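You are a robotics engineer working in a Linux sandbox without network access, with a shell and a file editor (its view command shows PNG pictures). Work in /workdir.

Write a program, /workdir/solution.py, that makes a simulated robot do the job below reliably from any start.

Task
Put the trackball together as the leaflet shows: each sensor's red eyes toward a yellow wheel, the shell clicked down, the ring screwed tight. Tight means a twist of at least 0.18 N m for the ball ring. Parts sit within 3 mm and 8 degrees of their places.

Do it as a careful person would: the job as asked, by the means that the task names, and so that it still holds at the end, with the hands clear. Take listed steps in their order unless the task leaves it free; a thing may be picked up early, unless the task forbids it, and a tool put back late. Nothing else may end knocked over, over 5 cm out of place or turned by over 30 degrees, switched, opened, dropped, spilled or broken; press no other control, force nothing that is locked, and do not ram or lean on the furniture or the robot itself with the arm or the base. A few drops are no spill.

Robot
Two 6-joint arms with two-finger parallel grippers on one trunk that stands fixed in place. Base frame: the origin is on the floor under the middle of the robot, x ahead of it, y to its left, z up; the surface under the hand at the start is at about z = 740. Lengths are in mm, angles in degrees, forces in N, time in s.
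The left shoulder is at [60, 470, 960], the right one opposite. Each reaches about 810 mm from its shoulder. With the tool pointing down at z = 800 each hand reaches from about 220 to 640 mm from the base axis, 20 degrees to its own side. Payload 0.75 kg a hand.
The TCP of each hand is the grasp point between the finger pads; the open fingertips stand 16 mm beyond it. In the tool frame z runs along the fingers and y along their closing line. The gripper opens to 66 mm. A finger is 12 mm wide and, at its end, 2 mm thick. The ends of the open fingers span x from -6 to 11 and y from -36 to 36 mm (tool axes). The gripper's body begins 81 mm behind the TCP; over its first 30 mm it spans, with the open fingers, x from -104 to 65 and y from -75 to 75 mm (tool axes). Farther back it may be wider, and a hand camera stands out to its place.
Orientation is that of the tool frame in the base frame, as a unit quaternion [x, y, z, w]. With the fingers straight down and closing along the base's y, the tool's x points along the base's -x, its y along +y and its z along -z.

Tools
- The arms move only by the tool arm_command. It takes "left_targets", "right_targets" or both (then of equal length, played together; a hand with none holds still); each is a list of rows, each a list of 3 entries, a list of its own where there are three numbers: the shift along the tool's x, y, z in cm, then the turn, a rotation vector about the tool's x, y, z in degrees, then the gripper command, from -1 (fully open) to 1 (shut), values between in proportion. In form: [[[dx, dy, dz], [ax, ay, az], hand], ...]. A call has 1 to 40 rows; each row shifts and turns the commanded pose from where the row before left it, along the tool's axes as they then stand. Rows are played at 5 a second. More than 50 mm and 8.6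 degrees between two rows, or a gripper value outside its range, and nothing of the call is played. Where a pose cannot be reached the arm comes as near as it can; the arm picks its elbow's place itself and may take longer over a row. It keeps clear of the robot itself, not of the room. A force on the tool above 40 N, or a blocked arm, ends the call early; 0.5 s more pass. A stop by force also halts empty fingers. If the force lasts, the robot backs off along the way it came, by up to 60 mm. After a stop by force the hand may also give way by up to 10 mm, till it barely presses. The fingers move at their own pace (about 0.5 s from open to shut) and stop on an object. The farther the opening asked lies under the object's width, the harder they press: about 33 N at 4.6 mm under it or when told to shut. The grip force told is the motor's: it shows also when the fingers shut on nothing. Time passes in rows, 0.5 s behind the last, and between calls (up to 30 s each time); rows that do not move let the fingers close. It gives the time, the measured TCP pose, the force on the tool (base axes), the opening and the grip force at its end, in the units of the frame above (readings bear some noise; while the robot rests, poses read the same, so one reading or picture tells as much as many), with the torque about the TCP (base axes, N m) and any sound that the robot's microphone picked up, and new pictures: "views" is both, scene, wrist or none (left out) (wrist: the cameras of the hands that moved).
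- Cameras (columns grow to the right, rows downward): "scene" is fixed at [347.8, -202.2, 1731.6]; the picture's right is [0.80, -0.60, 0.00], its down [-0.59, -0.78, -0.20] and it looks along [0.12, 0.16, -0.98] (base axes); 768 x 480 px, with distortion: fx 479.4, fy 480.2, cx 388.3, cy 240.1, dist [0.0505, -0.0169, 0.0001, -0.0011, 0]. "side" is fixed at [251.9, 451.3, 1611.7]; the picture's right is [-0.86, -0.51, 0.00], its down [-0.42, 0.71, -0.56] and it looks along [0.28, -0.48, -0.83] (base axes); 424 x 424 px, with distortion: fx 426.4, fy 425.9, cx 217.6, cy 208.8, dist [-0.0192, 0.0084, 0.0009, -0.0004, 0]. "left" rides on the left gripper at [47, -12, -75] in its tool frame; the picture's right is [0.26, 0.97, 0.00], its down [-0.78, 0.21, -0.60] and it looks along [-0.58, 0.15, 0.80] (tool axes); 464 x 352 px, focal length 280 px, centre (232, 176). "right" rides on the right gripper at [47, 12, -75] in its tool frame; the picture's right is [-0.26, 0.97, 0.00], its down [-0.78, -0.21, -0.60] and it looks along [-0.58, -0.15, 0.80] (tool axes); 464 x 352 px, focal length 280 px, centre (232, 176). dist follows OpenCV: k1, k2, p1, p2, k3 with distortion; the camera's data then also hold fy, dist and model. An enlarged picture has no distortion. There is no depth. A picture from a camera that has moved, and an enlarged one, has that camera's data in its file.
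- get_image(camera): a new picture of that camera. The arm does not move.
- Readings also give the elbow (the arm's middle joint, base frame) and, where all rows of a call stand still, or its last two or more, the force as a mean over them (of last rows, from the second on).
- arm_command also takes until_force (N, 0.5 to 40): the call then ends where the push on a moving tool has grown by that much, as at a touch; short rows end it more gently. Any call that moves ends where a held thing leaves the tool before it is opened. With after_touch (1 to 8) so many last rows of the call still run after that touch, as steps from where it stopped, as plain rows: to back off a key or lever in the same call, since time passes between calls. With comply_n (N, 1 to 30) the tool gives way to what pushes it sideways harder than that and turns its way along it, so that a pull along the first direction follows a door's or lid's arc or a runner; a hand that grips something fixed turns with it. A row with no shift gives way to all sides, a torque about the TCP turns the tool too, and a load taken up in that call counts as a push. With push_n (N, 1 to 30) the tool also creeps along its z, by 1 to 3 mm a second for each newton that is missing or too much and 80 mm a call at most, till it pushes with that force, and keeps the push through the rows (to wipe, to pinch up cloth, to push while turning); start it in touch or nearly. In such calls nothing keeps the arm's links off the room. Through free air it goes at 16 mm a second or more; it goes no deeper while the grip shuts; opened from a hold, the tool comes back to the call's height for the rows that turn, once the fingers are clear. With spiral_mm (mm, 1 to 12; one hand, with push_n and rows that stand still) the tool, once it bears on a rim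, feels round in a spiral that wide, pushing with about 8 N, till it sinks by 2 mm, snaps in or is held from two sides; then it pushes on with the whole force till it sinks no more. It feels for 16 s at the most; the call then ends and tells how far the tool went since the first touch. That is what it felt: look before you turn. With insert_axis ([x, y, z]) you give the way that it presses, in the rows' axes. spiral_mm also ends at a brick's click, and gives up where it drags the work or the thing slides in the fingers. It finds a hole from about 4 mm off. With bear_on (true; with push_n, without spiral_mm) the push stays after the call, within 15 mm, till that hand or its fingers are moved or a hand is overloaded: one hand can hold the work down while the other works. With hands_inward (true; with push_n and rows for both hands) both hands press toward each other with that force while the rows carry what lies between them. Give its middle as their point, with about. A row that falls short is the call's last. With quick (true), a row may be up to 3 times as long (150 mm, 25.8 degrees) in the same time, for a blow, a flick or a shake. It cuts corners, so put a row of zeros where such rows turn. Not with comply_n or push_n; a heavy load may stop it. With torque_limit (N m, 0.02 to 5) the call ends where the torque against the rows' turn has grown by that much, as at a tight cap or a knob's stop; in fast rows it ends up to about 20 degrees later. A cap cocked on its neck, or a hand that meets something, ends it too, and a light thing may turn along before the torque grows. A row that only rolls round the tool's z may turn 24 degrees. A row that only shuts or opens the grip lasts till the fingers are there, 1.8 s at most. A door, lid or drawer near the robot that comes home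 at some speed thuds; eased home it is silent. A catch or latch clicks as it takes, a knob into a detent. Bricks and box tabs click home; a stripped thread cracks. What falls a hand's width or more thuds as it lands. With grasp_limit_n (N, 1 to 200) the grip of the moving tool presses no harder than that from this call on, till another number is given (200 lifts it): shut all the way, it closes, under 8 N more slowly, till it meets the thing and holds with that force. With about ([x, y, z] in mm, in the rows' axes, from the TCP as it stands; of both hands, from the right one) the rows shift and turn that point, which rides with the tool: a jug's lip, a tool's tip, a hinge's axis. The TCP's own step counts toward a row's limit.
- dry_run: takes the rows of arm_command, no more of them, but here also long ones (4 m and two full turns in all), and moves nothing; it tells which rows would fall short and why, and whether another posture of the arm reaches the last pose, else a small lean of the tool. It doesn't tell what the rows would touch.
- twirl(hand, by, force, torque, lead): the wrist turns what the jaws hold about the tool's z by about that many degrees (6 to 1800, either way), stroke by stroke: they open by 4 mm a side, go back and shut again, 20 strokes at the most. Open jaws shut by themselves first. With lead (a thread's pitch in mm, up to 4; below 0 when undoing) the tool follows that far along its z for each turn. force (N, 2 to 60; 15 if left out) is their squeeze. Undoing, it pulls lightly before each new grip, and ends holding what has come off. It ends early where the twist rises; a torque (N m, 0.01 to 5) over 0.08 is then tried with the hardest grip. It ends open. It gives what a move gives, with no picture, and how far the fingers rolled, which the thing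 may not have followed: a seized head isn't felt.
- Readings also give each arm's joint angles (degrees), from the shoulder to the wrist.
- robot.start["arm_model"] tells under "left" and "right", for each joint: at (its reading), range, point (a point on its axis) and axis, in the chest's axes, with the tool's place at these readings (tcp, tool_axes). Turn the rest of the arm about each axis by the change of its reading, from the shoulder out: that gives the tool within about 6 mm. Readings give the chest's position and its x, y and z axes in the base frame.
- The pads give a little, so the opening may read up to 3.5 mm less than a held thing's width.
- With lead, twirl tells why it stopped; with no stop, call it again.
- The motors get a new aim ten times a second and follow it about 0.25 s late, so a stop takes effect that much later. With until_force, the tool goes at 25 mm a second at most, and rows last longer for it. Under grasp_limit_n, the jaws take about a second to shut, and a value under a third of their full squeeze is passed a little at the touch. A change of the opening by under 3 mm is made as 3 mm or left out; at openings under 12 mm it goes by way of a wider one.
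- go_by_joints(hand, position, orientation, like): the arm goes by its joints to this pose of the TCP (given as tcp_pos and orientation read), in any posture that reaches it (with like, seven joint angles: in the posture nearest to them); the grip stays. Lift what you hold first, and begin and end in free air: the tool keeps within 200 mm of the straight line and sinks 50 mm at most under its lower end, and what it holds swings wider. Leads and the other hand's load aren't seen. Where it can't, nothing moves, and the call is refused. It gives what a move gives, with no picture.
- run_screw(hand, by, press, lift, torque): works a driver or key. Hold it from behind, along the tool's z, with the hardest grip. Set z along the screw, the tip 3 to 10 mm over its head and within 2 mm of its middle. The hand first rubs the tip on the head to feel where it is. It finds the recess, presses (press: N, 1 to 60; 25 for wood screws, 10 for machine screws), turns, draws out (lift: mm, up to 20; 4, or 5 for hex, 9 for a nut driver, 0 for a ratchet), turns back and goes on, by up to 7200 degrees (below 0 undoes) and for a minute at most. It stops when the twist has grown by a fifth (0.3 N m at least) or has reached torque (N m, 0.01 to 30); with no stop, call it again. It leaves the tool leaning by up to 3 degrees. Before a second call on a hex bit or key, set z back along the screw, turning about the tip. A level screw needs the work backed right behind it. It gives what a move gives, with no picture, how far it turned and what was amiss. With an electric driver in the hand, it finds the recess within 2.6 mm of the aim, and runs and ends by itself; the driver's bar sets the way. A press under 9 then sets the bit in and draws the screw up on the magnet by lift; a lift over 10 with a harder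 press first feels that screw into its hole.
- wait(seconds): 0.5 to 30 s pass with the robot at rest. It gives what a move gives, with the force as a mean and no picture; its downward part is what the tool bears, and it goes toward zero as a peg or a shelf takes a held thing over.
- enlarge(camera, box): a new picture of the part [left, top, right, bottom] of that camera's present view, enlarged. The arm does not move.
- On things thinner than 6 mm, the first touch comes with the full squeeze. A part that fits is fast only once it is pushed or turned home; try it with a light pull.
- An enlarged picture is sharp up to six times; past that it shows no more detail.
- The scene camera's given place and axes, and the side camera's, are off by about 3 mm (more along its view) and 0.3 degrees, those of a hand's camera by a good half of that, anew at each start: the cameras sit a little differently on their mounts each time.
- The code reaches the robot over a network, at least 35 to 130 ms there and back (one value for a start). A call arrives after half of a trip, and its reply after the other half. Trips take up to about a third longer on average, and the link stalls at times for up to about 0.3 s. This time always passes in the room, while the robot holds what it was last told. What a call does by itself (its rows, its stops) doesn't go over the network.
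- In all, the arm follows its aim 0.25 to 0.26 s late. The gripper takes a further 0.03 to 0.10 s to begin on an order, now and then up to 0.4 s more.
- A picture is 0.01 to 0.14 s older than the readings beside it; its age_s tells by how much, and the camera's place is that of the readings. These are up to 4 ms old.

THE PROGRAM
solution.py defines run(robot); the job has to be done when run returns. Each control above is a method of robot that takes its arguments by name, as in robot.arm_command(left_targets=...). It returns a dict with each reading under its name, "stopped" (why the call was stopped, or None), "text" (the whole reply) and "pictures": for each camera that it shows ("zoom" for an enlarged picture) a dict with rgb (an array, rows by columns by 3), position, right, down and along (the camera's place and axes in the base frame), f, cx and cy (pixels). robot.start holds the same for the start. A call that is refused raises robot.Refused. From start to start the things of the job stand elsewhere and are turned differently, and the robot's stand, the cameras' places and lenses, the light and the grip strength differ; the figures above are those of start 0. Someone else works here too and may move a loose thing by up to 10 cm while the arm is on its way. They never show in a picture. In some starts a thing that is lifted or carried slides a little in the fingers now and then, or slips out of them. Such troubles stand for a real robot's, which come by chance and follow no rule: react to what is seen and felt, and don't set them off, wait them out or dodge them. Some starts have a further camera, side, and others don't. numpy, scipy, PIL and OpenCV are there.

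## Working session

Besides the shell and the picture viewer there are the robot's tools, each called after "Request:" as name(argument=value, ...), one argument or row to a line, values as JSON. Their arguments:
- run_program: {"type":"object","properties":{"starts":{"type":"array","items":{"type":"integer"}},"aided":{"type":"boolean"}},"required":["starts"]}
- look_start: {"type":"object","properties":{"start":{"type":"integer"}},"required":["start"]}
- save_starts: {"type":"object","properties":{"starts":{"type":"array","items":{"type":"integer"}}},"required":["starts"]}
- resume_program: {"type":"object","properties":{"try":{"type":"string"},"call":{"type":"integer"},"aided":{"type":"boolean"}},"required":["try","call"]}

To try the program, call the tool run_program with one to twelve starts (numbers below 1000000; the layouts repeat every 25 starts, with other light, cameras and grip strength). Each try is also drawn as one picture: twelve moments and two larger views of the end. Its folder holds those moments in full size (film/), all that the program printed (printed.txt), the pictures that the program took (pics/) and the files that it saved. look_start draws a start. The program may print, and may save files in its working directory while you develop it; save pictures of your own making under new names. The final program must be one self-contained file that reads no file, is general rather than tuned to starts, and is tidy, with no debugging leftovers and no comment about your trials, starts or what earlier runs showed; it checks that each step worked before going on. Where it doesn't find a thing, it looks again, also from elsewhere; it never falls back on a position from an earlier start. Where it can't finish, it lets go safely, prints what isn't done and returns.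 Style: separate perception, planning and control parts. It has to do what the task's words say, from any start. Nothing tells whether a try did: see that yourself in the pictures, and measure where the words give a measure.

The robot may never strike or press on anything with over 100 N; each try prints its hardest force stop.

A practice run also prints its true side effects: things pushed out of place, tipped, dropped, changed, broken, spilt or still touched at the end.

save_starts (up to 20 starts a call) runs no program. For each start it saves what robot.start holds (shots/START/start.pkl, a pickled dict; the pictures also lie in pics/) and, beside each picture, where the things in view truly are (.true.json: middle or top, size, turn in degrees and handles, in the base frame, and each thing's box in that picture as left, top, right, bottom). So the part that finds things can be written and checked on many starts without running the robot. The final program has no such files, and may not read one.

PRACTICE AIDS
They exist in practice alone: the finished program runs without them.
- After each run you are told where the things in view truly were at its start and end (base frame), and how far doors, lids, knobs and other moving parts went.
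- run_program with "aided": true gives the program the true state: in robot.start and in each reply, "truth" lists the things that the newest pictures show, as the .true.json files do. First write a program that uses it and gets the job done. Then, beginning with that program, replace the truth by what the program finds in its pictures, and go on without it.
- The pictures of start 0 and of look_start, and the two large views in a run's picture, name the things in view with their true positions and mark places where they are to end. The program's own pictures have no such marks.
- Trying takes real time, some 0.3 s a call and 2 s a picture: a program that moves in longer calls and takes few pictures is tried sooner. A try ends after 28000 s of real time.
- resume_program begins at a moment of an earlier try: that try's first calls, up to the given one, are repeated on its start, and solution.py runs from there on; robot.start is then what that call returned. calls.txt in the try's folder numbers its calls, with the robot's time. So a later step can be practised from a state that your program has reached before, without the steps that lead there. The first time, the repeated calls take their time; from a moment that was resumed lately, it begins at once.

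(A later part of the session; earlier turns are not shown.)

```bash
cd /workdir; cat src/52_lanes* src/60_arm*
```

```text
# ----------------------------------------------------------------------------- planning: ways and spots on the table

WORK_SPOT = np.array([295.0, 35.0, TABLE])
BASE_RIM = np.r_[grid((-55, 55), (-67, -67), 0, 6.0), grid((-55, 55), (67, 67), 0, 6.0),
                 grid((-55, -55), (-67, 67), 0, 6.0), grid((55, 55), (-67, 67), 0, 6.0)]


class Floor:
    """How far each point of the table lies from the nearest body and from the table's near edge."""

    def __init__(self, bodies):
        bare = np.ones((np.ptp(TABLE_XS), np.ptp(TABLE_YS)), np.uint8)
        bare[0] = 0
        for shape, frame in bodies:
            cv2.fillConvexPoly(bare, cv2.convexHull(self.cells(apply(frame, shape.corners))[:, ::-1].copy()), 0)
        self.distance = cv2.distanceTransform(bare, cv2.DIST_L2, 5)

    @staticmethod
    def cells(points):
        return (points[..., :2] - (TABLE_XS[0], TABLE_YS[0])).round().astype(np.int32)

    def clearance(self, points):
        cells = np.clip(self.cells(points), 0, np.array(self.distance.shape) - 1)
        return self.distance[cells[..., 0], cells[..., 1]]


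def plan_lane(bench):
    """Shifts, 20 mm or so apart, that slide the base past the other things to where both arms reach all of it."""
    floor, rim = Floor([thing.body for thing in bench.things]), apply(bench.base.frame, BASE_RIM)
    lanes = []
    for aside in grid((-10, 10), (-20, 20), 0, 15.0):
        goal = (WORK_SPOT + aside - bench.neck) * [1, 1, 0]
        count = int(np.linalg.norm(goal) / 20) + 2
        shares = np.arange(1, count + 1) / count
        for corner, swerve in itertools.product((0.15, 0.35, 0.6), either_way(10, 20, 35, 50, 70)):
            lane = np.outer(shares, goal) + np.outer(np.interp(shares, (0, corner, 1), (0, swerve, 0)), unit(np.cross(Z, goal)))
            clearance = floor.clearance(rim + lane[:, None]).min(1)
            lanes.append((np.linalg.norm(aside) + 0.5 * abs(swerve) / np.sqrt(corner) + (np.maximum(16 - clearance, 0) ** 2).sum(), lane))
    return min(lanes, key=cost_of)[1]


def in_the_way(bench, lane):
    """The rollers that the base would run into along a lane."""
    rim = apply(bench.base.frame, BASE_RIM)
    rollers = bench.loose(ENCODER) + bench.loose(IDLER)
    floors = [Floor([roller.body]) for roller in rollers]
    return [roller for roller, floor in zip(rollers, floors)
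            if floor.clearance(rim + lane[:, None]).min() < min(3.0, floor.clearance(rim).min() - 1)]


def plan_drag(arm, bench, lane, dislike):
    """How to take hold of the base so that the arm can follow all of the lane, or else a good part of it."""
    def onward(grip, limit):
        start = bench.base.frame @ grip
        for progress in (1.0, 0.6, 0.35):
            middle, end = (shifted(start, lane[int(share * progress * (len(lane) - 1))]) for share in (0.5, 1))
            if arm.chain.works_at(start, middle, end, above(end, 35)) and room(end, 26, [])[1] > 10:
                return 50 * (1 - progress), progress
        return np.inf, 0

    return cheapest(plan_pick(arm, bench.base, handle, bench.bodies(), onward, dislike) for handle in HANDLES)


def plan_laying_down(arm, bench):
    """How to stand the hand so that its load lies, as level as may be, on a free spot of the table; or None."""
    shape, hold = arm.load.body
    size = np.linalg.norm(shape.corners[:, :2], axis=1).max()
    places = grid((220, 440), (arm.sign * 170, arm.sign * 400), TABLE, 10.0)
    cramp = np.maximum(size + 30 - Floor(bench.bodies()).clearance(places), 0)
    place = places[np.argmin(10 * cramp + np.linalg.norm(places[:, :2] - (300, arm.sign * 240), axis=1))]
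    righting = turn_of(turn_between(inv(hold)[:3, 2], -Z))
    options = []
    for yaw, share in itertools.product(range(0, 360, 30), (0, 0.35, 0.7, 1)):
        lying = pose(place, turn(Z * yaw) @ turn(share * righting))
        lying = shifted(lying, Z * (TABLE + 2 - apply(lying, shape.corners)[:, 2].min()))
        options.append((2 * share * np.linalg.norm(righting), lying @ inv(hold)))
    return best_stance(arm, options, arm.handling, bench.bodies())
# ----------------------------------------------------------------------------- control: one arm

SLACK = np.array([0.31, 0.66, 0.42, 0.07, 0.08, 0.23])
AIM_SCATTER = np.array([0.11, 0.16, 0.23, 0.13, 0.22, 0.19])
STIFFNESS = np.radians([45.0, 150.0, 170.0, 10.0, 37.0, 10.0]) * 1000
ZERO_SPREAD = np.array([0.7, 0.7, 1.0, 1.5, 2.0, 2.0])
ZERO_DRIFT = np.array([0.1, 0.15, 0.15, 0.3, 0.3, 0.3])
FULL_OPENING = 66.0
TRANSIT = TABLE + 105
NO_FORCE = np.zeros(3)


class Setback(Exception):
    """A step did not go as planned; the job looks again and retries."""


class Arm:
    """Moves the point between the fingertips, making up for the joints' friction, sag and zero errors."""

    def __init__(self, robot, side):
        start = robot.start
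        self.robot, self.side, self.sign = robot, side, 1 if side == "left" else -1
        chest = pose(start["chest position"], Rotation.from_matrix(np.array(start["chest axes"]).T).as_matrix())
        self.chain = Chain(start["arm_model"][side], chest)
        self.home = pose((120, 230 * self.sign, 950), DOWN)
        self.zero_error, self.zero_spread = np.zeros(6), np.diag(ZERO_SPREAD ** 2)
        self.sag = np.array([0.0, 0.32, -0.55, 0.0, -0.08, 0.0])
        self.sag_spread = np.square([0.03, 0.15, 0.15, 0.04, 0.05, 0.05])
        self.sounds = ""
        self.take(start)
        self.aim, self.learnt_at, self.asked = self.hand, self.joints, FULL_OPENING
        lens = apply(inv(self.hand), start["pictures"][side]["position"])
        self.mount = pose(lens, turn(Z * -15 * self.sign) @ turn(Y * -36.65) @ turn(Z * 90))
        self.calibrated = self.oriented = False
        self.load = self.handling = None

    def take(self, reply):
        def read(name):
            return np.array(reply[f"{self.side}_{name}"], float)

        reading = pose(read("tcp_pos"), Rotation.from_quat(read("orientation")).as_matrix()) @ TIP
        rough = read("joint angles")[JOINTS]
        exact = self.chain.inverse(reading, rough)
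        self.joints = rough if exact is None else exact
        self.opening, self.twist = float(read("gripper_width")), -read("wrist_torque") @ reading[:3, 2]
        self.sounds += "".join(line for line in reply["text"].splitlines() if line.startswith("heard"))
        self.force = read("ft_force")
        CLOCK[0] = reply["time_s"]  #dev
        if "heard" in reply["text"]: log('   SOUND', [l for l in reply['text'].splitlines() if 'heard' in l][:2])  #dev

    def call(self, control, **arguments):
        try:
            reply = control(**arguments)
        except self.robot.Refused as refusal:
            raise Setback(f"a move of the {self.side} arm was refused: {refusal}") from refusal
        self.take(reply)
        if reply["stopped"]:
            self.aim = self.chain.forward(self.joints)
            raise Setback(f"the {self.side} arm was {reply['stopped']}")
        if "out of reach" in reply["text"]:
            log(reply["text"])  #dev
            self.aim = self.aim_for(self.joints)
            raise Setback(f"the {self.side} arm fell short")

    @property
    def hand(self):
        return self.chain.forward(self.joints + self.zero_error)

    @property
    def rolled(self):
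        """The last joint's angle, counted about the tool's z."""
        return self.joints[5] * self.chain.roll_sign

    @property
    def carried(self):
        """The load where it is now."""
        return Thing(self.load.shape, self.hand @ self.load.frame)

    def learn_errors(self, seen, known, doubt):
        """Revise the joints' zero errors by a thing seen at one pose and known, within doubt, to be at another.

        Returns the seen pose as the revised hand has it.
        """
        held = inv(self.hand) @ seen
        drift = ZERO_DRIFT * min(1.0, 0.15 + np.abs(self.joints - self.learnt_at).max() / 40)
        self.zero_spread += np.diag(drift ** 2)
        _, points, axes = self.chain.links(self.joints + self.zero_error)
        effect = np.r_[np.radians(np.cross(axes, seen[:3, 3] - points)).T, axes.T]
        miss = np.r_[known[:3, 3] - seen[:3, 3], turn_of(known[:3, :3] @ seen[:3, :3].T)]
        gain = self.zero_spread @ effect.T @ np.linalg.inv(effect @ self.zero_spread @ effect.T + np.diag(np.square(doubt)))
        self.zero_error = self.zero_error + gain @ miss
        self.zero_spread -= gain @ effect @ self.zero_spread
        self.learnt_at = self.joints
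        return self.hand @ held

    def doubt_errors(self):
        self.zero_spread, self.oriented = np.diag(ZERO_SPREAD ** 2), False

    def send(self, steps):
        """Play (shift, turn) steps of the TCP, rounded as the robot rounds them, and keep track of the aim."""
        grip = float(np.clip(1 - 2 * self.asked / FULL_OPENING, -1, 1))
        for first in range(0, len(steps), 40):
            rows = []
            for shift, spin in steps[first:first + 40]:
                self.aim = stepped(self.aim, shift, spin)
                rows.append([(shift / 10).round(2).tolist(), spin.tolist(), grip])
            self.call(self.robot.arm_command, **{f"{self.side}_targets": rows})

    def play(self, aims):
        here, steps = self.aim, []
        for aim in aims:
            distance, twist = gap(here @ inv(TIP), aim @ inv(TIP))
            for left in range(int(max(distance / 45, twist / 8.3)) + 1, 0, -1):
                change = TIP @ inv(here) @ blend(here, aim, 1 / left) @ inv(TIP)
                steps.append((change[:3, 3].round(1), turn_of(change[:3, :3]).round(1)))
                here = stepped(here, *steps[-1])
        self.send(steps)

    def aim_for(self, readings, way=0.0, force=NO_FORCE):
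        """The aim that holds the joints at these readings while they go that way and the hand exerts that force."""
        tool, jacobian = self.chain.jacobian(readings)
        lever = np.linalg.norm((apply(tool, -110 * Z) - self.chain.points[1])[:2])
        lead = way * SLACK + jacobian[:3].T @ force * np.degrees(1) / STIFFNESS
        return self.chain.forward(readings + self.sag + lead - 0.00315 * lever * np.eye(6)[1])

    def follow(self, *legs, force=NO_FORCE):
        """Run through legs of true joint angles; returns how far each joint ends short, and whether it moved."""
        here, aims = self.joints, []
        for leg in legs:
            readings = np.array(leg) - self.zero_error
            ways = np.clip(np.diff(np.r_[[here], readings], axis=0) * len(leg) / 0.06, -1, 1)
            aims += [self.aim_for(joints, way, force) for joints, way in zip([here, *readings], [ways[0], *ways])]
            self.sag_spread += (AIM_SCATTER / 3) ** 2 * min(1.0, 0.1 + np.abs(readings[-1] - here).max() / 40)
            here = readings[-1]
        self.play(aims + aims[-1:])
        return here - self.joints, np.abs(ways[-1]) > 0.9

    def follow_freely(self, *legs):
        """Follow legs through free air, and learn the joints' sag from where they end."""
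        short, moved = self.follow(*legs)
        gain = moved * self.sag_spread / (self.sag_spread + AIM_SCATTER ** 2)
        self.sag += gain * np.clip(short, -1.0, 1.0)
        self.sag_spread *= 1 - gain

    def line(self, start, end, step):
        """True joint angles along a straight line, easing in and out."""
        distance, twist = gap(start, end)
        leg = [self.joints + self.zero_error]
        for share in eased(int(max(distance / step, twist / 4)) + 1, 0.5):
            leg.append(self.chain.inverse(blend(start, end, share), leg[-1]))
            if leg[-1] is None:
                raise Setback(f"the {self.side} arm cannot reach")
        return leg[1:]

    def glide(self, target, step=6.0):
        self.follow_freely(self.line(self.hand, target, step))

    def reachable(self, target):
        hand = self.chain.leaning(target)
        if hand is None:
            raise Setback(f"the {self.side} arm cannot reach")
        return hand

    def raised(self, hand):
        return self.reachable(shifted(hand, Z * max(0.0, TRANSIT - hand[2, 3])))

    def rise(self):
        if self.hand[2, 3] < TRANSIT - 8:
            self.glide(self.raised(self.hand), 9.0)

    def swing(self, target):
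        """Go by the joints, at a height between those of both ends."""
        start, end = self.joints + self.zero_error, self.chain.reach(target)
        distance, twist = gap(self.hand, target)
        leg = []
        for share in eased(int(max(distance / 26, twist / 4.7, *np.abs(end - start) / (4, 4, 4, 4, 4, 5))) + 2, 0.7):
            joints = start + (end - start) * share
            hand = self.chain.forward(joints)
            hand[2, 3] = self.hand[2, 3] + (target[2, 3] - self.hand[2, 3]) * share
            levelled = self.chain.inverse(hand, joints)
            leg.append(joints if levelled is None else levelled)
        self.follow_freely(leg)

    def travel(self, target):
        """Go to a pose in free air; unless it is near, go up, across and down."""
        target = self.reachable(target)
        far = np.linalg.norm((target - self.hand)[:2, 3]) > 35
        if far or np.abs(self.chain.reach(target) - self.joints).max() > 40:
            self.rise()
            self.swing(self.raised(target))
        if gap(self.hand, target)[0] > 4 or not far:
            self.glide(target, 8.0)

    def park(self):
        if gap(self.hand, self.home)[0] > 40:
            self.rise()
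            self.swing(self.home)

    def go_home(self):
        """Park by the robot's own joint move, which also makes the aim known."""
        if self.hand[2, 3] < TRANSIT + 55:
            self.park()
        joints = self.chain.reach(self.home)
        aim = self.aim_for(joints - self.zero_error)
        tcp = aim @ inv(TIP)
        self.call(self.robot.go_by_joints, hand=self.side, position=tcp[:3, 3].tolist(), like=np.insert(joints, 2, 0.0).tolist(),
                  orientation=Rotation.from_matrix(tcp[:3, :3]).as_quat().tolist())
        self.aim = aim

    def settle(self, target, within):
        """Come down onto the target, again and again until the hand is that near to it sideways."""
        for attempt in range(12):
            over = shifted(target, 2 * Z)
            if self.hand[2, 3] > over[2, 3]:
                self.follow_freely(self.line(self.hand, target, 3.0))
            else:
                self.follow_freely(self.line(self.hand, over, 3.0), self.line(over, target, 3.0))
            miss = np.abs(self.hand[:3, 3] - target[:3, 3])
            if max(*miss[:2], miss[2] - 1.0) < within * (1 + max(0, attempt - 4) / 4):
                log('   settled', attempt + 1, rel(target, self.hand))  #dev
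                return
        raise Setback(f"the {self.side} hand does not come to rest at its place")

    def nudge(self, shift):
        """Shift the aim slowly without turning it, which the arm does most truly."""
        count = int(np.ceil(np.linalg.norm(shift) / 0.9))
        self.play([shifted(self.aim, shift * (k + 1) / count) for k in range(count)])

    def sink(self, target, way=-Z):
        """Go that way until the hand is level with the target or held up; returns how far it is short."""
        lag = 0.0
        while True:
            short = (target - self.hand)[:3, 3] @ way
            if short < 0.6 or lag > (5.5 if self.force[2] > 5.5 else 10):
                return short
            step = np.clip(short, 1.0, 4.0)
            self.nudge(way * step)
            lag += step - (short - (target - self.hand)[:3, 3] @ way)
            log('      sink', rel(target, self.hand), 'lag %.1f' % lag, self.force)  #dev

    def lean(self, hand, force, rows=3):
        """Aim so far beyond the given pose that the soft joints press with this force there."""
        readings = self.chain.inverse(hand, self.joints + self.zero_error) - self.zero_error
        way = np.clip(self.chain.jacobian(readings)[1][:3].T @ force * np.degrees(10) / STIFFNESS, -1, 1)
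        aim = self.aim_for(readings, way, force)
        self.play([blend(self.aim, aim, min(1.0, (k + 1) / rows)) for k in range(rows + 1)])

    def relax(self):
        self.lean(self.hand, NO_FORCE, 2)

    def haul(self, path, friction):
        """Drag what the fingers hold through these poses, making up for its friction and for what the hand lags."""
        lag = np.zeros(3)
        for target in path:
            way = unit((target - self.hand)[:3, 3] * [1, 1, 0])
            self.follow(self.line(self.hand, target, 5.0), force=friction * way + lag)
            lag += 0.08 * (target - self.hand)[:3, 3] * [1, 1, 0]
            log('      haul', (target - self.hand)[:3, 3], lag, self.force, self.opening)  #dev
            if np.linalg.norm(lag) > 8:
                raise Setback("the base does not slide")
        self.relax()

    def roll(self, degrees, pace):
        """Turn the last joint alone, by at most pace degrees a row."""
        count = max(1, int(np.ceil(abs(degrees) / pace)))
        self.send([(np.zeros(3), Z * round(degrees / count, 1))] * count)

    def idle_twist(self):
        """What the twist reads while the empty hand rolls on by a few degrees."""
        readings = []
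        for _ in range(3):
            self.roll(2, 2)
            readings.append(self.twist)
        return np.mean(readings)

    def grip(self, opening):
        self.asked = opening
        self.play([self.aim] * 3)

    def let_go(self, opening):
        self.relax()
        self.load = None
        self.grip(opening)


def stepped(aim, shift, spin):
    return aim @ inv(TIP) @ pose(shift, turn(spin)) @ TIP


def eased(count, ease):
    """Shares of a way, from just after 0 to 1, closer together at both ends."""
    shares = (np.arange(count) + 1) / count
    return shares - ease * np.sin(2 * np.pi * shares) / (2 * np.pi)
```

```bash
cd /workdir; cat src/70_job*
```

```text
# ----------------------------------------------------------------------------- control: the job

MOST_STEPS, MOST_SETBACKS = 80, 14
TRIAL_OFFSETS = [(0, 0), (0, 0), (0.9, 0), (-0.9, 0), (0, 0.9), (0, -0.9)]
STROKE = 160.0
TWIST = 0.28


class Job:
    """Does whatever the state of the bench calls for next, and looks afresh after every setback."""

    def __init__(self, robot):
        self.robot, self.bench = robot, Bench()
        self.arms = [Arm(robot, "left"), Arm(robot, "right")]
        self.working = self.arms[0]
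        self.bound_for = None
        self.failed_grips = []

    def run(self):
        setbacks, unsure = 0, True
        for _ in range(MOST_STEPS):
            try:
                if unsure:
                    self.regroup()
                unsure = False
                self.advance()
            except Setback as setback:
                print(f"Setback: {setback}.")
                setbacks, unsure = setbacks + 1, True
            if self.bench.tight or setbacks >= MOST_SETBACKS:
                break

    def advance(self):
        bench = self.bench
        seat = bench.empty[0] if bench.empty else None
        loaded = next((arm for arm in self.arms if arm.load), None)
        covering_shells = [shell for shell in bench.loose(SHELL) if bench.covers_base(shell)]
        if loaded and (self.bound_for is None or self.bound_for is not seat):
            self.lay_down(loaded)
        elif covering_shells:
            self.fetch(covering_shells, None)
        elif not bench.shell.filled and np.linalg.norm((bench.neck - WORK_SPOT)[:2]) > 45:
            self.drag_base()
        elif loaded:
            self.seat_load(loaded, seat)
        elif seat is None:
            self.tighten()
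        elif seat.doubtful:
            self.check_seat(seat)
        elif seat is bench.shell and not bench.inspected:
            self.inspect()
        elif bench.loose(seat.shape):
            self.fetch(bench.loose(seat.shape), seat)
        else:
            self.search_base(seat)

    # --- getting clear and looking

    def regroup(self):
        """Get both arms out of the way and see where everything is."""
        for arm in self.arms:
            if not arm.calibrated and not arm.load and arm.hand[2, 3] > TRANSIT:
                arm.calibrated = calibrate_mount(arm)
            self.withdraw(arm)
            arm.doubt_errors()
        if self.bound_for is self.bench.shell:
            self.bound_for = None
        self.survey()

    def withdraw(self, arm):
        if arm.load and not arm.handling.holds(arm.opening):
            arm.load = None
        if not arm.load and arm.asked == 0:
            arm.let_go(min(arm.opening + 10, FULL_OPENING))
        arm.go_home()

    def engage(self, arm):
        """Make room for this arm to work."""
        if arm is not self.working:
            self.working.park()
            self.working = arm

    def survey(self):
        found, held = [], [arm.load for arm in self.arms if arm.load]
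        for camera in ("scene", "side"):
            wanted = self.bench.wanted(found, held)
            if (wanted or not found) and camera in self.robot.start["pictures"]:
                things = things_on(Map(table_views(self.robot, camera)))
                found += [thing for thing in things if not found or thing.shape in wanted and is_new(thing, found)]
                log('survey', camera, ' '.join('%s(%.0f %.0f %.0f;%.0f)' % (name_of(t.shape)[:7], *t.place, heading(t.frame[:3, 0])) for t in things))  #dev
        self.bench.renew(found)
        if self.bench.base is None:
            raise Setback("the base is not to be seen")

    def in_sight(self, arm, *without):
        """All that may hide something from the hand's camera."""
        return own_fingers(arm) + ([arm.carried.body] if arm.load else []) + self.bench.bodies(*without)

    def see_base(self, arm):
        """Find the base, or the shell on it, with the hand's camera, and learn the arm's errors by it."""
        bench, seen = self.bench, None
        shape, offset = (SHELL, SHELL_SEAT) if bench.shell.filled else (BASE, np.eye(4))
        mark, others = Thing(shape, bench.base.frame @ offset), self.in_sight(arm, bench.base, bench.shell)
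        if arm.oriented:
            seen = locate(view_of(arm, mark, 6), shape, rough_guesses(mark), others, 12)
        if seen is None:
            guesses = [level(mark.frame) @ lie for lie in turned(either_way(4, 8, 12, 16))]
            seen = locate(view_of(arm, mark, 25), shape, guesses, others, 30, swing=not arm.oriented)
        if seen is None:
            raise Setback("the base is not where it was")
        known = level(seen if arm.oriented else mark.frame)
        known[2, 3] = TABLE + offset[2, 3]
        doubt = (99, 99, 0.6, 0.25, 0.25, 99) if arm.oriented else (4, 4, 0.6, 0.25, 0.25, 0.6)
        bench.base.frame, arm.oriented = arm.learn_errors(seen, known, doubt) @ inv(offset), True
        log('   base', fmt(bench.base.frame), arm.zero_error)  #dev

    def see_holder(self, arm, part):
        """Learn the arm's errors by the holder that the part lies on or near, if any."""
        for holder in [thing for shape in HOLDERS for thing in self.bench.loose(shape)]:
            if holder.shape.clearance(apply(inv(holder.frame), [part.place]))[0] < 40:
                seen = locate(view_of(arm, holder, 10), holder.shape, [holder.frame], self.in_sight(arm, holder), 16, swing=True)
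                if seen is not None:
                    known = flat(*holder.place[:2], TABLE, heading(holder.frame[:3, 0]))
                    holder.frame = arm.learn_errors(seen, known, (2, 2, 0.8, 0.4, 0.4, 1.0))

    def see_part(self, arm, part, first):
        if first and part.shape is not SHELL:
            self.see_holder(arm, part)
        guesses, radius = (rough_guesses(part), 18) if first else ([part.frame], 6)
        seen = locate(view_of(arm, part, radius + 4), part.shape, guesses, self.in_sight(arm, part), radius)
        if seen is None:
            raise Setback(f"the {KINDS[part.shape][0]} is not where it was")
        part.frame = seen

    def see_load(self, arm):
        """Find how the load sits in the fingers; if it isn't seen, it is taken to sit as before."""
        for swivels, radius in (((0,), 5), (either_way(10, 20, 30), 12)):
            guesses = [arm.hand @ pose(rotation=turn(Y * swivel)) @ arm.load.frame for swivel in swivels]
            seen = locate(view_of(arm, arm.carried, radius + 3), arm.load.shape, guesses, own_fingers(arm), radius)
            if seen is not None:
                arm.load.frame = inv(arm.hand) @ seen
                return

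    def see_seat(self, arm, seat):
        """Where the part that belongs in a seat is, if it is seen in or near it."""
        part, others = self.bench.part_in(seat), self.in_sight(arm, seat)
        view = view_of(arm, part, 10)
        seen = locate(view, seat.shape, [part.frame], others, 4, least_score=0.6)
        if seen is None or not self.bench.is_seated(seat, seen):
            seen = locate(view, seat.shape, rough_guesses(part), others, 12)
        return seen

    def look_over_base(self, arm, hand=None):
        self.engage(arm)
        arm.asked = arm.asked if arm.load else FULL_OPENING
        arm.travel(pose(self.bench.neck + (-10, 0, 75), DOWN) if hand is None else hand)
        self.see_base(arm)

    def check_seat(self, seat):
        """Look at a seat from where its part shows best."""
        arm, part = self.working, self.bench.part_in(seat)
        glimpse = plan_glimpse(arm, part)
        self.look_over_base(arm, glimpse and shifted(part.frame @ glimpse.offset, 35 * Z))
        self.bench.account_for(seat, self.see_seat(arm, seat))

    def search_base(self, seat):
        """Seek a part that is nowhere on the table in its seat, then anywhere on the base."""
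        bench, arm = self.bench, self.working
        self.check_seat(seat)
        for spin in (0, 70, -70):
            if seat.filled or bench.loose(seat.shape):
                return
            self.look_over_base(arm, pose(bench.neck + 90 * Z, turn(Z * spin) @ DOWN))
            seen = find_on(view_of(arm, bench.base, 15), seat.shape, bench.base, self.in_sight(arm))
            if seen is not None:
                bench.account_for(seat, seen)
                return
        raise Setback(f"no {KINDS[seat.shape][0]} is to be seen")

    def inspect(self):
        """Check, before the shell hides them, that all inner parts are still in their seats."""
        bench, arm = self.bench, self.working
        self.look_over_base(arm)
        for seat in bench.inner:
            seen = self.see_seat(arm, seat)
            seat.filled = seen is not None and bench.is_seated(seat, seen)
            seat.doubtful = not seat.filled
        bench.inspected = True

    # --- taking and putting

    def take(self, pick, look, replan):
        """Approach a thing, looking at it on the way, and close the fingers on it; returns the grip that was used."""
        arm, thing = pick.arm, pick.thing
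        self.engage(arm)
        hand, arm.asked = thing.frame @ pick.offset, pick.opening
        arm.travel(above(hand, max(40, TABLE + 60 - hand[2, 3])))
        look(True)
        now = arm.hand
        pick = replan(lambda hand: self.dislike(hand) + 0.15 * gap(now, hand)[1])
        if pick is None:
            raise Setback(f"there is no room to take the {KINDS[thing.shape][0]}")
        log('pick', name_of(thing.shape), arm.side, fmt(thing.frame), 'cost %.0f' % pick.cost, 'w', pick.handling.width, pick.opening, 'prog', pick.progress, 'tilt %.0f' % angle((thing.frame @ pick.offset)[:3, 2], -Z))  #dev
        arm.asked = pick.opening
        arm.travel(above(thing.frame @ pick.offset, pick.handling.clear + 8))
        look(False)
        hand = thing.frame @ pick.offset
        arm.settle(above(hand, pick.handling.clear), 0.8)
        if arm.sink(hand, (hand - above(hand, 1))[:3, 3]) < 3.0:
            log('   at', rel(hand, arm.hand))  #dev
            arm.grip(0)
        log('   width', arm.opening)  #dev
        if arm.asked > 0 or not pick.handling.holds(arm.opening):
            self.failed_grips.append(hand)
            raise Setback(f"the grip on the {KINDS[thing.shape][0]} failed")
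        return pick

    def dislike(self, hand):
        return sum(40.0 for distance, twist in (gap(hand, failed) for failed in self.failed_grips) if distance < 12 and twist < 15)

    def drag_base(self):
        """Slide the base to where both arms reach all of it from straight above."""
        bench, lane = self.bench, plan_lane(self.bench)
        free_arms = [arm for arm in self.arms if not arm.load]
        if in_the_way(bench, lane) and len(free_arms) == 2:
            self.fetch(in_the_way(bench, lane), None)
            return
        pick = cheapest(plan_drag(arm, bench, lane, self.dislike) for arm in free_arms)
        if pick is None:
            raise Setback("the base is out of reach")
        arm = pick.arm
        pick = self.take(pick, lambda first: self.see_base(arm), lambda dislike: plan_drag(arm, bench, lane, dislike))
        start = arm.hand
        arm.haul([shifted(start, shift) for shift in lane[:int(pick.progress * (len(lane) - 1)) + 1]], 5.0)
        bench.base.frame = shifted(bench.base.frame, (arm.hand - start)[:3, 3] * [1, 1, 0])
        arm.let_go(pick.opening)
        arm.glide(arm.reachable(above(arm.hand, 35)), 4.0)
        self.see_base(arm)

    def fetch(self, parts, seat):
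        """Pick up the handiest of these parts, for a seat or (with no seat) to put it aside."""
        bench = self.bench
        pick = cheapest(plan_fetch(arm, part, bench, seat, self.dislike) for arm in self.arms for part in parts)
        pick = pick or cheapest(plan_glimpse(arm, part) for arm in self.arms for part in parts)
        if pick is None:
            raise Setback(f"the {KINDS[parts[0].shape][0]} is out of reach")
        arm, part = pick.arm, pick.thing
        if seat is bench.shell:
            self.sight_for_shell(arm, pick.grip)
        elif not arm.oriented and not bench.covers_base(part):
            self.look_over_base(arm)
        pick = self.take(pick, lambda first: self.see_part(arm, part, first),
                         lambda dislike: plan_fetch(arm, part, bench, seat, dislike))
        bench.things.remove(part)
        arm.load, arm.handling = Thing(part.shape, inv(pick.grip)), pick.handling
        self.bound_for = seat if pick.progress else None
        lifted = above(arm.hand, 32)
        arm.glide(lifted, 3.5)
        if gap(arm.hand, lifted)[0] > 12:
            arm.glide(above(lifted, -32), 3.5)
            arm.load = None
            raise Setback(f"the {KINDS[part.shape][0]} does not come free")
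        self.see_load(arm)

    def sight_for_shell(self, arm, grip):
        """See the base from where the hand will put the shell on it; the shell will hide it then."""
        self.engage(arm)
        for height in (50, 20):
            arm.travel(shifted(self.bench.part_in(self.bench.shell).frame @ grip, Z * height))
            self.see_base(arm)

    def stance_at(self, arm, seat, keenness):
        stance = plan_seating(arm, self.bench.part_in(seat), inv(arm.load.frame), self.bench.bodies(), keenness=keenness)
        if stance is None:
            self.bound_for = None
            raise Setback(f"the {KINDS[seat.shape][0]} cannot be seated as it is held")
        return stance

    def seat_load(self, arm, seat):
        bench, handling = self.bench, HANDLINGS[seat.shape]
        log('seat', name_of(seat.shape), arm.side)  #dev
        self.engage(arm)
        arm.travel(shifted(self.stance_at(arm, seat, 0.02).hand, Z * 36))
        if seat is not bench.shell:
            self.see_base(arm)
        bench.inspected = bench.inspected and seat not in bench.inner
        for offset in TRIAL_OFFSETS:
            arm.travel(shifted(self.stance_at(arm, seat, 0.3).hand, Z * (handling.entry + 5)))
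            if seat is not bench.shell:
                self.see_base(arm)
            self.see_load(arm)
            stance = self.stance_at(arm, seat, 0.3)
            hand = shifted(stance.hand, bench.part_in(seat).frame[:3, :2] @ offset)
            arm.settle(shifted(hand, Z * handling.entry), 0.5)
            arm.sounds = ""
            arm.sink(shifted(hand, -Z * (0 if handling.drop else 3)))
            log('   down', rel(bench.part_in(seat).frame, arm.carried.frame))  #dev
            if arm.hand[2, 3] - hand[2, 3] < 3.2:
                break
        else:
            bench.inspected = False
            raise Setback(f"the {KINDS[seat.shape][0]} does not go into its seat")
        if seat is bench.shell:
            self.press_shell(arm)
        seat.doubtful = not seat.filled
        arm.let_go(stance.opening)
        arm.glide(arm.reachable(above(arm.hand, 25)), 3.0)
        self.see_base(arm)
        if seat.doubtful:
            seen = self.see_seat(arm, seat)
            if seen is None:
                raise Setback(f"the {KINDS[seat.shape][0]} is not seen in its seat")
            bench.account_for(seat, seen)

    def press_shell(self, arm):
        """Press harder and harder until the shell is heard to snap in."""
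        hand = arm.hand
        try:
            for force in range(6, 23, 2):
                if "snap" not in arm.sounds:
                    arm.lean(hand, -force * Z, 2)
                    log('      press', force, rel(hand, arm.hand), arm.force)  #dev
        finally:
            if "snap" in arm.sounds:
                self.bench.shell.filled, arm.load = True, None
        if "snap" not in arm.sounds:
            self.bench.inspected = False
            arm.relax()
            raise Setback("the shell does not snap in")

    def lay_down(self, arm):
        """Put the load on a free spot of the table."""
        self.engage(arm)
        stance = plan_laying_down(arm, self.bench)
        if stance is None:
            raise Setback("there is no room to put a part down")
        log('lay down', name_of(arm.load.shape), fmt(stance.hand))  #dev
        arm.travel(shifted(stance.hand, Z * 14))
        arm.sink(shifted(stance.hand, -Z * 12))
        self.bench.things.append(arm.carried)
        arm.let_go(stance.opening)
        arm.glide(arm.reachable(above(arm.hand, 25)), 4.0)

    # --- screwing the ring

    def tighten(self):
        """Turn the ring, stroke by stroke, until the wrist feels the twist that is asked for with some to spare."""
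        bench = self.bench
        over_neck = pose(bench.neck + 42 * Z, DOWN)
        arm = min(self.arms, key=lambda arm: np.linalg.norm(arm.chain.wrist(over_neck)) - 60 * (arm is self.working))
        self.look_over_base(arm)
        height = self.ring_height(arm)
        for stroke in range(5):
            arm.roll(-STROKE - 6 - arm.rolled, 24)
            idle = arm.idle_twist()
            grip = plan_screw_grip(arm, bench, height + 4)
            arm.settle(shifted(grip, 8 * Z), 0.8)
            if arm.sink(grip) < 3.0:
                arm.grip(0)
            log('stroke', stroke, 'idle %.2f' % idle, 'height %.1f' % height, 'width', arm.opening)  #dev
            if not HANDLINGS[RING].holds(arm.opening):
                raise Setback("the grip on the ring failed")
            tight = self.screw(arm, idle + TWIST)
            arm.let_go(FULL_OPENING)
            arm.glide(shifted(arm.hand, 22 * Z), 4.0)
            self.see_base(arm)
            height = self.ring_height(arm)
            if tight and height < RING_SEAT[2, 3] - RING_TRAVEL + 1.3:
                bench.tight = True
                return
        raise Setback("the ring does not get tight")

    def ring_height(self, arm):
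        """How high the ring sits on the neck."""
        bench, seen = self.bench, self.see_seat(arm, self.bench.ring)
        if seen is None or not bench.is_seated(bench.ring, seen):
            bench.ring.filled, bench.ring.doubtful = False, True
            raise Setback("the ring is not on the neck")
        return (inv(bench.base.frame) @ seen)[2, 3]

    def screw(self, arm, twist):
        """One stroke, in steps that get shorter as the twist rises; returns whether it was reached."""
        arm.lean(arm.hand, -4 * Z)
        step, arm.sounds = 1.5, ""
        while arm.rolled < STROKE - 10 and arm.twist < twist:
            step = np.clip((twist - arm.twist) / 0.02, 2, min(2 * step, 14))
            arm.roll(step, 7)
            log('      roll %.1f j6 %.1f twist %.2f' % (step, arm.rolled, arm.twist), arm.force)  #dev
            if "pop" in arm.sounds:
                arm.sounds = ""
                self.press_shell(arm)
                return False
        return arm.twist >= twist

    # --- the end

    def leave(self):
        """Put down whatever is held and get both hands clear."""
        for arm in sorted(self.arms, key=lambda arm: arm is not self.working):
            for step in (self.withdraw, self.unload, Arm.park):
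                try:
                    step(arm)
                except Setback as setback:
                    print(f"Setback: {setback}.")

    def unload(self, arm):
        if arm.load:
            self.lay_down(arm)

    def report(self):
        undone = [f"the {KINDS[seat.shape][0]} is not fitted" for seat in self.bench.empty]
        undone += [] if self.bench.tight else ["the ring is not tight"]
        print("Not done: " + "; ".join(undone) + "." if undone else "The trackball is assembled.")


def run(robot):
    job = Job(robot)
    try:
        job.run()
    finally:
        job.leave()
        job.report()
```

```bash
cd /workdir; cat rl.py; cat vs.py; grep -v -e ' sink ' -e ' roll ' -e ' haul ' -e '   base ' runs/041_start103/printed.txt | cut -c1-170 | sed -n 1,400p | grep -n -A90 'pick sensor' | tail -130
```

```text
# digest of runs: python rl.py 041
import sys,glob,re
for d in sorted(glob.glob('/workdir/runs/%s*'%sys.argv[1]),key=lambda d:int(d.split('start')[1])):
    L=open(d+'/printed.txt').read().splitlines(); t=0; out=[]; last=''
    for i,l in enumerate(L):
        m=re.match(r' *(\d+) ',l)
        if m: t=int(m.group(1))
        if re.match(r' *\d+ (pick|seat|lay|stroke)',l): last=' '.join(l.split()[1:4])
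        if l.startswith(('Setback','Not done','Traceback')) or 'Error' in l: out.append('  %d [%s] %s'%(t,last,l[:130]))
        if ' lay down' in l: out.append('  %d %s'%(t,last))
        if ' down (' in l and 'ball' not in last and float(l.split('(')[1].split()[2])>3.2: out.append('  %d [%s] blocked %s'%(t,last,l[l.index('('):]))
        if 'SOUND' in l and 'snap' not in l: out.append('  %d [%s] %s'%(t,last,l[l.index('SOUND'):]))
    tw=[l.split('twist')[1].split()[0] for l in L if ' twist ' in l][-3:]; idle=[l.split('idle')[1].split()[0] for l in L if ' idle ' in l]
    print(d.split('/')[-1],t,'s',L[-1][:30],'idle',idle,'twist',tw); print('\n'.join(out[:int(sys.argv[2]) if len(sys.argv)>2 else 10]))
from lab import *
BY={v[0]:k for k,v in KINDS.items()}
def load_see(run,n):
    d=glob.glob('/workdir/runs/%s*'%run)[0] if not os.path.isdir(run) else run
    pic,fr,name,guesses,rest,fit,radius,swing=pickle.load(open('%s/see_%03d.pkl'%(d,n),'rb'))[:8]
    others=[(BY[nm] if nm in BY else fingers(op),f) for nm,f,op in rest]
    return View(pic,fr),BY[name],guesses,others,fit,radius,swing
if __name__=='__main__':
    run=sys.argv[1]; ims=[]
    for n in map(int,sys.argv[2:]):
        v,sh,g,o,fit,r,sw=load_see(run,n)
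        im=draw(v,[(sh,fit)],o,k=1.2,gain=1.3)
        cv2.putText(im,'%d'%n,(5,22),0,0.8,(0,255,255),2); ims.append(im)
    cols=min(3,len(ims)); 
    while len(ims)%cols: ims.append(np.zeros_like(ims[0]))
    cv2.imwrite('v/see.jpg',np.vstack([np.hstack(ims[i:i+cols]) for i in range(0,len(ims),cols)]))
89- 419   see#47 sensor r18 s0.85 l0.94 /8 n284 (-1.53 -1.18 -0.70 | -5.6 12.4 2.0)
90: 419 pick sensor left [549.8 172.5 761.3 | -12.5 -5.3 yaw -88.6] cost 17 w 24.0 36 prog 1 tilt 6
91- 422   see#48 sensor r6 s0.61 l0.88 /2 n206 (-0.28 0.30 0.03 | 2.8 0.7 -0.2)
92- 433    settled 6 (-0.48 -0.07 1.13 | 0.0 -0.1 -0.1)
93- 440    at (0.04 0.89 0.92 | 0.0 -0.1 0.1)
94- 442    width 23.1
95- 445   see#49 sensor r5 s0.73 l0.78 /4 n296 (-3.42 -0.65 -4.42 | -3.0 0.1 -0.3)
96- 445 seat sensor left
97- 463   see#50 base r12 s0.81 l0.60 /4 n369 (-2.31 -0.91 -0.15 | 0.1 0.2 -0.3)
98- 465   see#51 base r12 s0.68 l0.98 /2 n310 (0.15 0.14 -0.11 | 0.1 -0.1 -0.1)
99- 465   see#52 sensor r5 s0.65 l0.75 /4 n270 (-0.05 -0.35 -1.91 | 0.1 -0.4 1.4)
100- 467    settled 1 (-0.25 0.14 -0.17 | -0.1 0.1 -0.2)
101- 474    down (-0.05 -1.59 3.06 | -0.6 -0.1 -0.2)
102- 479   see#53 base r12 s0.75 l0.60 /3 n342 (-0.14 -0.07 -0.38 | -0.1 -0.0 0.2)
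103- 479   see#54 sensor r4 s0.55 l0.40 /4 n224 (1.47 2.86 -0.28 | 5.0 0.6 -1.1)
104- 479   see#55 sensor r12 s0.68 l0.79 /8 n227 (1.08 -8.61 -2.14 | -25.3 0.6 177.0)
105- 485   see#56 sensor r18 s0.64 l0.86 /8 n257 (-3.07 -2.08 2.15 | 43.4 -0.8 -173.7)
106: 485 pick sensor left [251.1 5.8 760.5 | -11.7 0.2 yaw -0.5] cost 21 w 24.0 36 prog 1 tilt 12
107- 488   see#57 sensor r6 s0.66 l0.41 /4 n238 (1.27 -3.45 0.18 | -1.6 1.7 -0.1)
108- 492    settled 2 (-0.27 -0.11 0.16 | 0.2 -0.1 0.3)
109- 498    at (0.09 -0.76 0.53 | 0.1 0.0 0.2)
110- 500    width 23.1
111- 503   see#58 sensor r5 s0.46 l0.57 /4 n192 (3.62 1.49 -0.40 | 0.3 -2.8 1.1)
112- 503   see#59 sensor r12 s0.64 l0.93 /6 n276 (8.51 12.41 1.41 | -7.8 24.7 2.5)
113- 503 seat sensor left
114-Setback: the sensor cannot be seated as it is held.
115- 517 survey scene shell(490 -140 747;42) base(281 30 740;-90) leaflet(665 8 740;-99) roller (518 220 739;-90) shell h(513 -204 739;-95) ball(569 -275 769;-78) ring(422 -2
116- 517 lay down sensor [310.4 236.2 748.4 | 24.4 -8.1 yaw 115.6]
117- 550   see#60 base r30 s0.81 l0.97 /4 n363 (-1.55 1.30 0.19 | -0.3 -0.0 0.5)
118- 559   see#61 sensor r18 s0.63 l0.80 /8 n288 (-8.07 -8.25 9.40 | 3.1 2.6 178.9)
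119: 559 pick sensor left [305.9 233.3 772.7 | 1.8 1.6 yaw -61.0] cost 1 w 24.0 36 prog 1 tilt 2
120- 562   see#62 sensor r6 s0.55 l0.79 /3 n252 (-0.24 0.83 0.62 | -0.9 -0.5 -0.5)
121- 578    settled 9 (-0.85 0.00 1.13 | 0.1 -0.3 0.2)
122- 584    at (-1.21 0.17 0.22 | -0.0 -0.2 0.0)
123- 586    width 0.0
124-Setback: the grip on the sensor failed.
125- 597 survey scene shell(490 -140 747;42) base(281 30 740;-90) leaflet(665 8 740;-99) roller (518 220 740;-90) shell h(513 -204 739;-95) ball(569 -275 769;-101) ring(423 -
126- 608   see#63 base r30 s0.82 l0.93 /4 n367 (-0.92 0.81 -0.12 | -0.1 0.1 0.0)
127- 617   see#64 sensor r18 s0.82 l0.77 /8 n327 (1.30 0.17 -2.84 | -5.9 1.4 178.4)
128: 617 pick sensor left [312.2 224.0 749.2 | -3.8 0.8 yaw -61.5] cost 2 w 24.0 36 prog 1 tilt 4
129- 620   see#65 sensor r6 s0.72 l0.96 /2 n305 (-0.17 0.10 1.54 | -0.1 1.8 -0.1)
130- 622    settled 1 (-0.85 -0.23 0.69 | -0.0 -0.1 0.2)
131- 628    at (-2.79 0.27 0.19 | 0.0 -0.3 -0.1)
132- 629    width 22.8
133- 632   see#66 sensor r5 s0.68 l0.75 /4 n215 (-3.13 0.10 0.84 | 0.4 -2.1 0.1)
134- 632 seat sensor left
135- 642   see#67 base r12 s0.79 l0.89 /1 n357 (0.52 -0.14 0.40 | 0.3 -0.2 0.0)
136- 644   see#68 base r12 s0.78 l0.84 /1 n353 (-0.22 0.12 0.22 | 0.1 -0.1 -0.1)
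137- 644   see#69 sensor r5 s0.76 l0.65 /4 n242 (0.16 -0.16 0.53 | 0.7 2.2 0.4)
138-Setback: the left hand does not come to rest at its place.
139- 670 survey scene shell(490 -140 747;42) base(281 30 740;-90) leaflet(665 8 740;-99) roller (518 220 739;-90) shell h(513 -204 739;-95) ball(569 -275 769;-101) ring(422 -
140- 670 seat sensor left
141- 680   see#70 base r30 s0.80 l0.92 /2 n358 (-0.47 -0.55 -0.10 | 0.1 0.1 -0.0)
142- 683   see#71 base r12 s0.78 l0.87 /1 n350 (0.15 0.43 -0.01 | 0.1 -0.1 -0.0)
143- 683   see#72 sensor r5 s0.73 l0.28 /4 n232 (-0.48 0.13 0.13 | -1.0 -2.3 -0.5)
144-Setback: the left hand does not come to rest at its place.
145- 709 survey scene shell(490 -140 747;42) base(281 30 740;-90) leaflet(665 8 740;-99) roller (518 220 739;-90) shell h(513 -204 739;-95) ball(569 -275 769;-102) ring(422 -
146- 709 seat sensor left
147- 719   see#73 base r30 s0.83 l0.93 /3 n374 (-0.49 -0.65 0.06 | -0.1 0.1 0.1)
148- 722   see#74 base r12 s0.81 l0.91 /2 n361 (0.19 0.32 0.07 | 0.1 -0.3 -0.1)
149- 722   see#75 sensor r5 s0.76 l0.74 /4 n250 (0.51 -0.03 -0.27 | 0.2 2.1 0.2)
150-Setback: the left hand does not come to rest at its place.
151- 747 survey scene shell(490 -140 747;42) base(281 30 740;-90) leaflet(665 8 740;-99) roller (518 220 739;-90) shell h(513 -204 739;-95) ball(570 -275 769;-79) ring(423 -2
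152- 747 seat sensor left
153- 758   see#76 base r30 s0.79 l0.90 /2 n358 (-0.53 0.12 -0.12 | 0.1 0.2 0.0)
154- 760   see#77 base r12 s0.81 l0.86 /1 n365 (-0.12 -0.01 0.01 | 0.1 -0.2 0.1)
155- 760   see#78 sensor r5 s0.72 l0.21 /4 n228 (-0.11 -0.04 -1.63 | 0.0 0.4 0.0)
156- 760   see#79 sensor r12 s0.74 l0.19 /6 n282 (-2.37 -1.04 4.15 | -0.5 -3.5 -0.3)
157- 783    settled 12 (0.93 0.08 1.27 | -0.3 0.1 -0.2)
158- 788    down (-0.53 -0.70 7.01 | -0.2 -0.2 0.2)
159- 789   see#80 base r12 s0.81 l0.84 /1 n364 (0.01 0.28 -0.14 | -0.1 0.1 -0.0)
160- 789   see#81 sensor r5 s0.69 l0.26 /4 n219 (-0.40 0.01 -0.06 | -0.3 -2.2 -0.2)
161- 811    settled 12 (1.23 1.26 1.90 | -0.2 0.1 0.0)
162- 814    down (-1.11 1.13 7.27 | 0.2 0.1 0.1)
163- 816   see#82 base r12 s0.81 l0.86 /1 n361 (0.12 -0.70 0.01 | -0.1 -0.3 -0.0)
164- 816   see#83 sensor r5 s0.73 l0.40 /4 n238 (0.27 -0.12 0.34 | 0.8 2.0 0.5)
165-Setback: the left hand does not come to rest at its place.
166- 841 survey scene shell(490 -140 747;42) base(281 30 740;-90) leaflet(665 8 740;-99) roller (518 220 739;-90) shell h(513 -204 739;-95) ball(569 -275 769;-81) ring(422 -2
167- 841 seat sensor left
168- 852   see#84 base r30 s0.78 l0.88 /3 n354 (-0.21 -0.22 0.16 | 0.0 0.2 -0.1)
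169- 854   see#85 base r12 s0.81 l0.87 /1 n360 (-0.25 0.03 -0.09 | 0.0 -0.2 0.0)
170- 854   see#86 sensor r5 s0.79 l0.16 /4 n275 (-1.54 -0.87 2.39 | 1.5 -3.0 0.6)
171- 854   see#87 sensor r12 s0.76 l0.00 /6 n175 (-5.74 1.61 -9.00 | 2.5 -19.9 1.0)
172- 873    settled 10 (0.87 0.44 1.59 | -0.1 0.1 0.1)
173- 877    down (-0.44 -0.16 7.21 | -0.2 0.0 -0.1)
174- 879   see#88 base r12 s0.82 l0.87 /1 n366 (0.26 -0.11 0.03 | -0.1 0.0 0.0)
175- 879   see#89 sensor r5 s0.70 l0.27 /4 n223 (-0.28 0.11 -0.33 | -0.8 -2.1 -0.5)
176- 897    settled 10 (0.71 0.36 0.87 | -0.0 0.1 -0.1)
177- 902    down (-0.62 -0.03 7.06 | -0.2 -0.0 0.1)
178- 903   see#90 base r12 s0.81 l0.88 /1 n363 (-0.02 -0.05 -0.00 | -0.1 -0.2 -0.0)
179- 903   see#91 sensor r5 s0.74 l0.31 /4 n245 (0.27 -0.10 0.40 | 0.7 2.0 0.5)
180-Setback: the left hand does not come to rest at its place.
181- 933 survey scene shell(490 -140 747;42) base(281 30 740;-90) leaflet(665 8 740;-99) roller (518 220 739;-90) shell h(513 -204 739;-95) ball(569 -275 769;-102) ring(422 -
182- 933 seat sensor left
183- 943   see#92 base r30 s0.79 l0.89 /3 n359 (-0.33 -0.24 -0.10 | -0.0 0.1 0.2)
184- 946   see#93 base r12 s0.79 l0.88 /1 n357 (0.29 -0.02 0.03 | -0.0 -0.1 -0.0)
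185- 946   see#94 sensor r5 s0.71 l0.38 /4 n222 (-0.24 0.02 -0.54 | -0.1 -1.8 -0.1)
186- 958    settled 7 (0.66 0.27 -0.16 | -0.0 0.1 -0.1)
187- 963    down (-0.73 -1.26 6.89 | -0.3 0.0 0.1)
188- 964   see#95 base r12 s0.83 l0.87 /1 n370 (-0.17 -0.05 0.04 | 0.1 -0.1 0.0)
189- 964   see#96 sensor r5 s0.76 l0.35 /4 n250 (0.16 -0.06 0.66 | 0.5 1.8 0.2)
190- 980    settled 9 (0.89 -0.03 0.38 | 0.1 -0.0 0.1)
191- 984    down (-0.53 -1.13 7.41 | -0.3 -0.2 -0.1)
192- 986   see#97 base r12 s0.82 l0.81 /2 n367 (0.09 -0.05 -0.29 | -0.1 -0.0 0.0)
193- 986   see#98 sensor r5 s0.71 l0.16 /4 n225 (-0.18 -0.08 -0.53 | 0.6 -1.9 0.2)
194- 986   see#99 sensor r12 s0.84 l0.00 /6 n193 (-4.53 -2.23 -11.29 | -0.0 -19.8 0.3)
195-Setback: the left hand does not come to rest at its place.
196-1012 survey scene shell(490 -140 747;42) base(281 30 740;-90) leaflet(665 8 740;-99) roller (518 220 740;-90) shell h(513 -204 739;-95) ball(569 -275 769;-101) ring(423 -
197-1012 seat sensor left
198-1023   see#100 base r30 s0.80 l0.90 /3 n364 (-0.44 -0.56 0.04 | -0.1 0.1 -0.2)
199-1025   see#101 base r12 s0.81 l0.90 /1 n360 (0.01 0.23 -0.06 | 0.0 -0.2 -0.0)
200-1025   see#102 sensor r5 s0.72 l0.22 /4 n230 (-0.28 0.15 -0.36 | -1.2 -2.0 -0.6)
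201-1025   see#103 sensor r12 s0.84 l0.00 /6 n293 (-4.52 0.72 -11.18 | -7.7 -19.7 -1.2)
202-1042    settled 9 (0.90 0.84 1.30 | -0.3 0.1 0.1)
203-1047    down (-0.48 0.03 7.40 | 0.1 -0.0 -0.1)
204-1048   see#104 base r12 s0.82 l0.91 /1 n365 (-0.01 0.28 0.03 | 0.1 0.1 0.0)
205-1048   see#105 sensor r5 s0.71 l0.13 /4 n228 (-0.34 0.06 -0.22 | -0.4 -2.1 -0.2)
206-1048   see#106 sensor r12 s0.80 l0.00 /6 n282 (-5.15 2.13 -10.14 | -7.0 -19.6 -1.2)
207-Setback: the left hand does not come to rest at its place.
208-1074 survey scene shell(490 -140 747;42) base(281 30 740;-90) leaflet(665 8 740;-99) roller (518 220 739;-90) shell h(513 -204 739;-95) ball(570 -275 769;-82) ring(422 -2
209-1074 seat sensor left
210-1085   see#107 base r30 s0.78 l0.93 /3 n357 (-0.33 0.00 0.02 | 0.1 0.2 0.2)
211-1087   see#108 base r12 s0.81 l0.84 /1 n361 (-0.21 -0.01 -0.01 | -0.0 -0.1 -0.1)
212-1087   see#109 sensor r5 s0.69 l0.32 /4 n221 (-0.31 0.15 -0.30 | -1.2 -2.1 -0.6)
213-1106    settled 10 (0.69 1.05 0.90 | -0.3 0.2 0.0)
214-1111    down (-0.50 0.06 6.94 | 0.1 0.1 -0.0)
215-1112   see#110 base r12 s0.80 l0.85 /1 n356 (0.25 0.07 0.01 | -0.0 -0.1 -0.1)
216-1112   see#111 sensor r5 s0.80 l0.26 /4 n266 (0.30 -0.13 0.31 | 0.9 2.0 0.6)
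217-Setback: the left hand does not come to rest at its place.
218-1138 survey scene shell(490 -140 747;42) base(281 30 740;-90) leaflet(665 8 740;-99) roller (518 220 739;-90) shell h(513 -204 739;-95) ball(569 -275 769;-101) ring(422 -
```

```bash
cd /workdir; export OMP_NUM_THREADS=1 OPENBLAS_NUM_THREADS=1; cat lab.py | head -50; python vs.py runs/041_start103 48 49 52 54 57 58 61 65 69
```

```text
from dev import *
import time
SHAPES={'trackball base':BASE,'encoder roller':ENCODER,'sensor board':SENSOR,'idler roller':IDLER,'trackball shell':SHELL,'ball ring':RING,'tracker ball':BALL,'shell holder':SHELL_HOLDER,'roller holder':ROLLER_HOLDER}
DROP={'trackball base':12,'trackball shell':16,'ball ring':5,'shell holder':14,'roller holder':14}
def truth_things(reply):
    out=[]
    for t in reply['truth'] if isinstance(reply['truth'],list) else reply['truth']['things']:
        if t['name'] in SHAPES or t['name']=='tracker ball':
            c=np.array(t['centre'],float); c[2]-=DROP.get(t['name'],0)
            out.append(Thing(SHAPES.get(t['name']),flat(*c,t['yaw'])))
    return out
N=[0]
def note(tag,view,items=(),others=(),k=1.5):
    N[0]+=1
    cv2.imwrite('dbg_%02d_%s.jpg'%(N[0],tag),draw(view,items,others,k=k,gain=1.3))
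    pickle.dump((view.picture,view.frame,[f for s,f in items]),open('dbg_%02d_%s.pkl'%(N[0],tag),'wb'))
def fmt(F): return '[%.1f %.1f %.1f | %.1f %.1f yaw %.1f]'%(*F[:3,3],*np.degrees(np.arcsin(F[2,:2])),heading(F[:3,0]))
def rel(A,B):
    D=inv(A)@B; return '(%.2f %.2f %.2f | %.1f %.1f %.1f)'%(*D[:3,3],*turn_of(D[:3,:3]))
class Proxy:
    def __init__(s,robot,start): s._r=robot; s.start=start; s.n=0; s.Refused=robot.Refused
    def __getattr__(s,k):
        f=getattr(s._r,k)
        def g(**kw): s.n+=1; return f(**kw)
        return g
def save_ckpt(name,robot,arms,extra):
    robot.wait(seconds=0.5)
    pickle.dump((robot.start,robot.n,[{k:v for k,v in a.__dict__.items() if k not in('robot','chain')} for a in arms],extra),open(f'/workdir/ckpt_{name}.pkl','wb')); print('CKPT',name,'call',robot.n)
def load_ckpt(name,robot):
    start,n,ds,extra=pickle.load(open(f'/workdir/ckpt_{name}.pkl','rb')); robot=Proxy(robot,start); robot.n=n; arms=[]
    for d in ds: a=Arm(robot,d['side']); a.__dict__.update(d); arms.append(a)
    return robot,arms,extra

NS['note']=lambda *a: None
NS['log']=lambda *a: None
```

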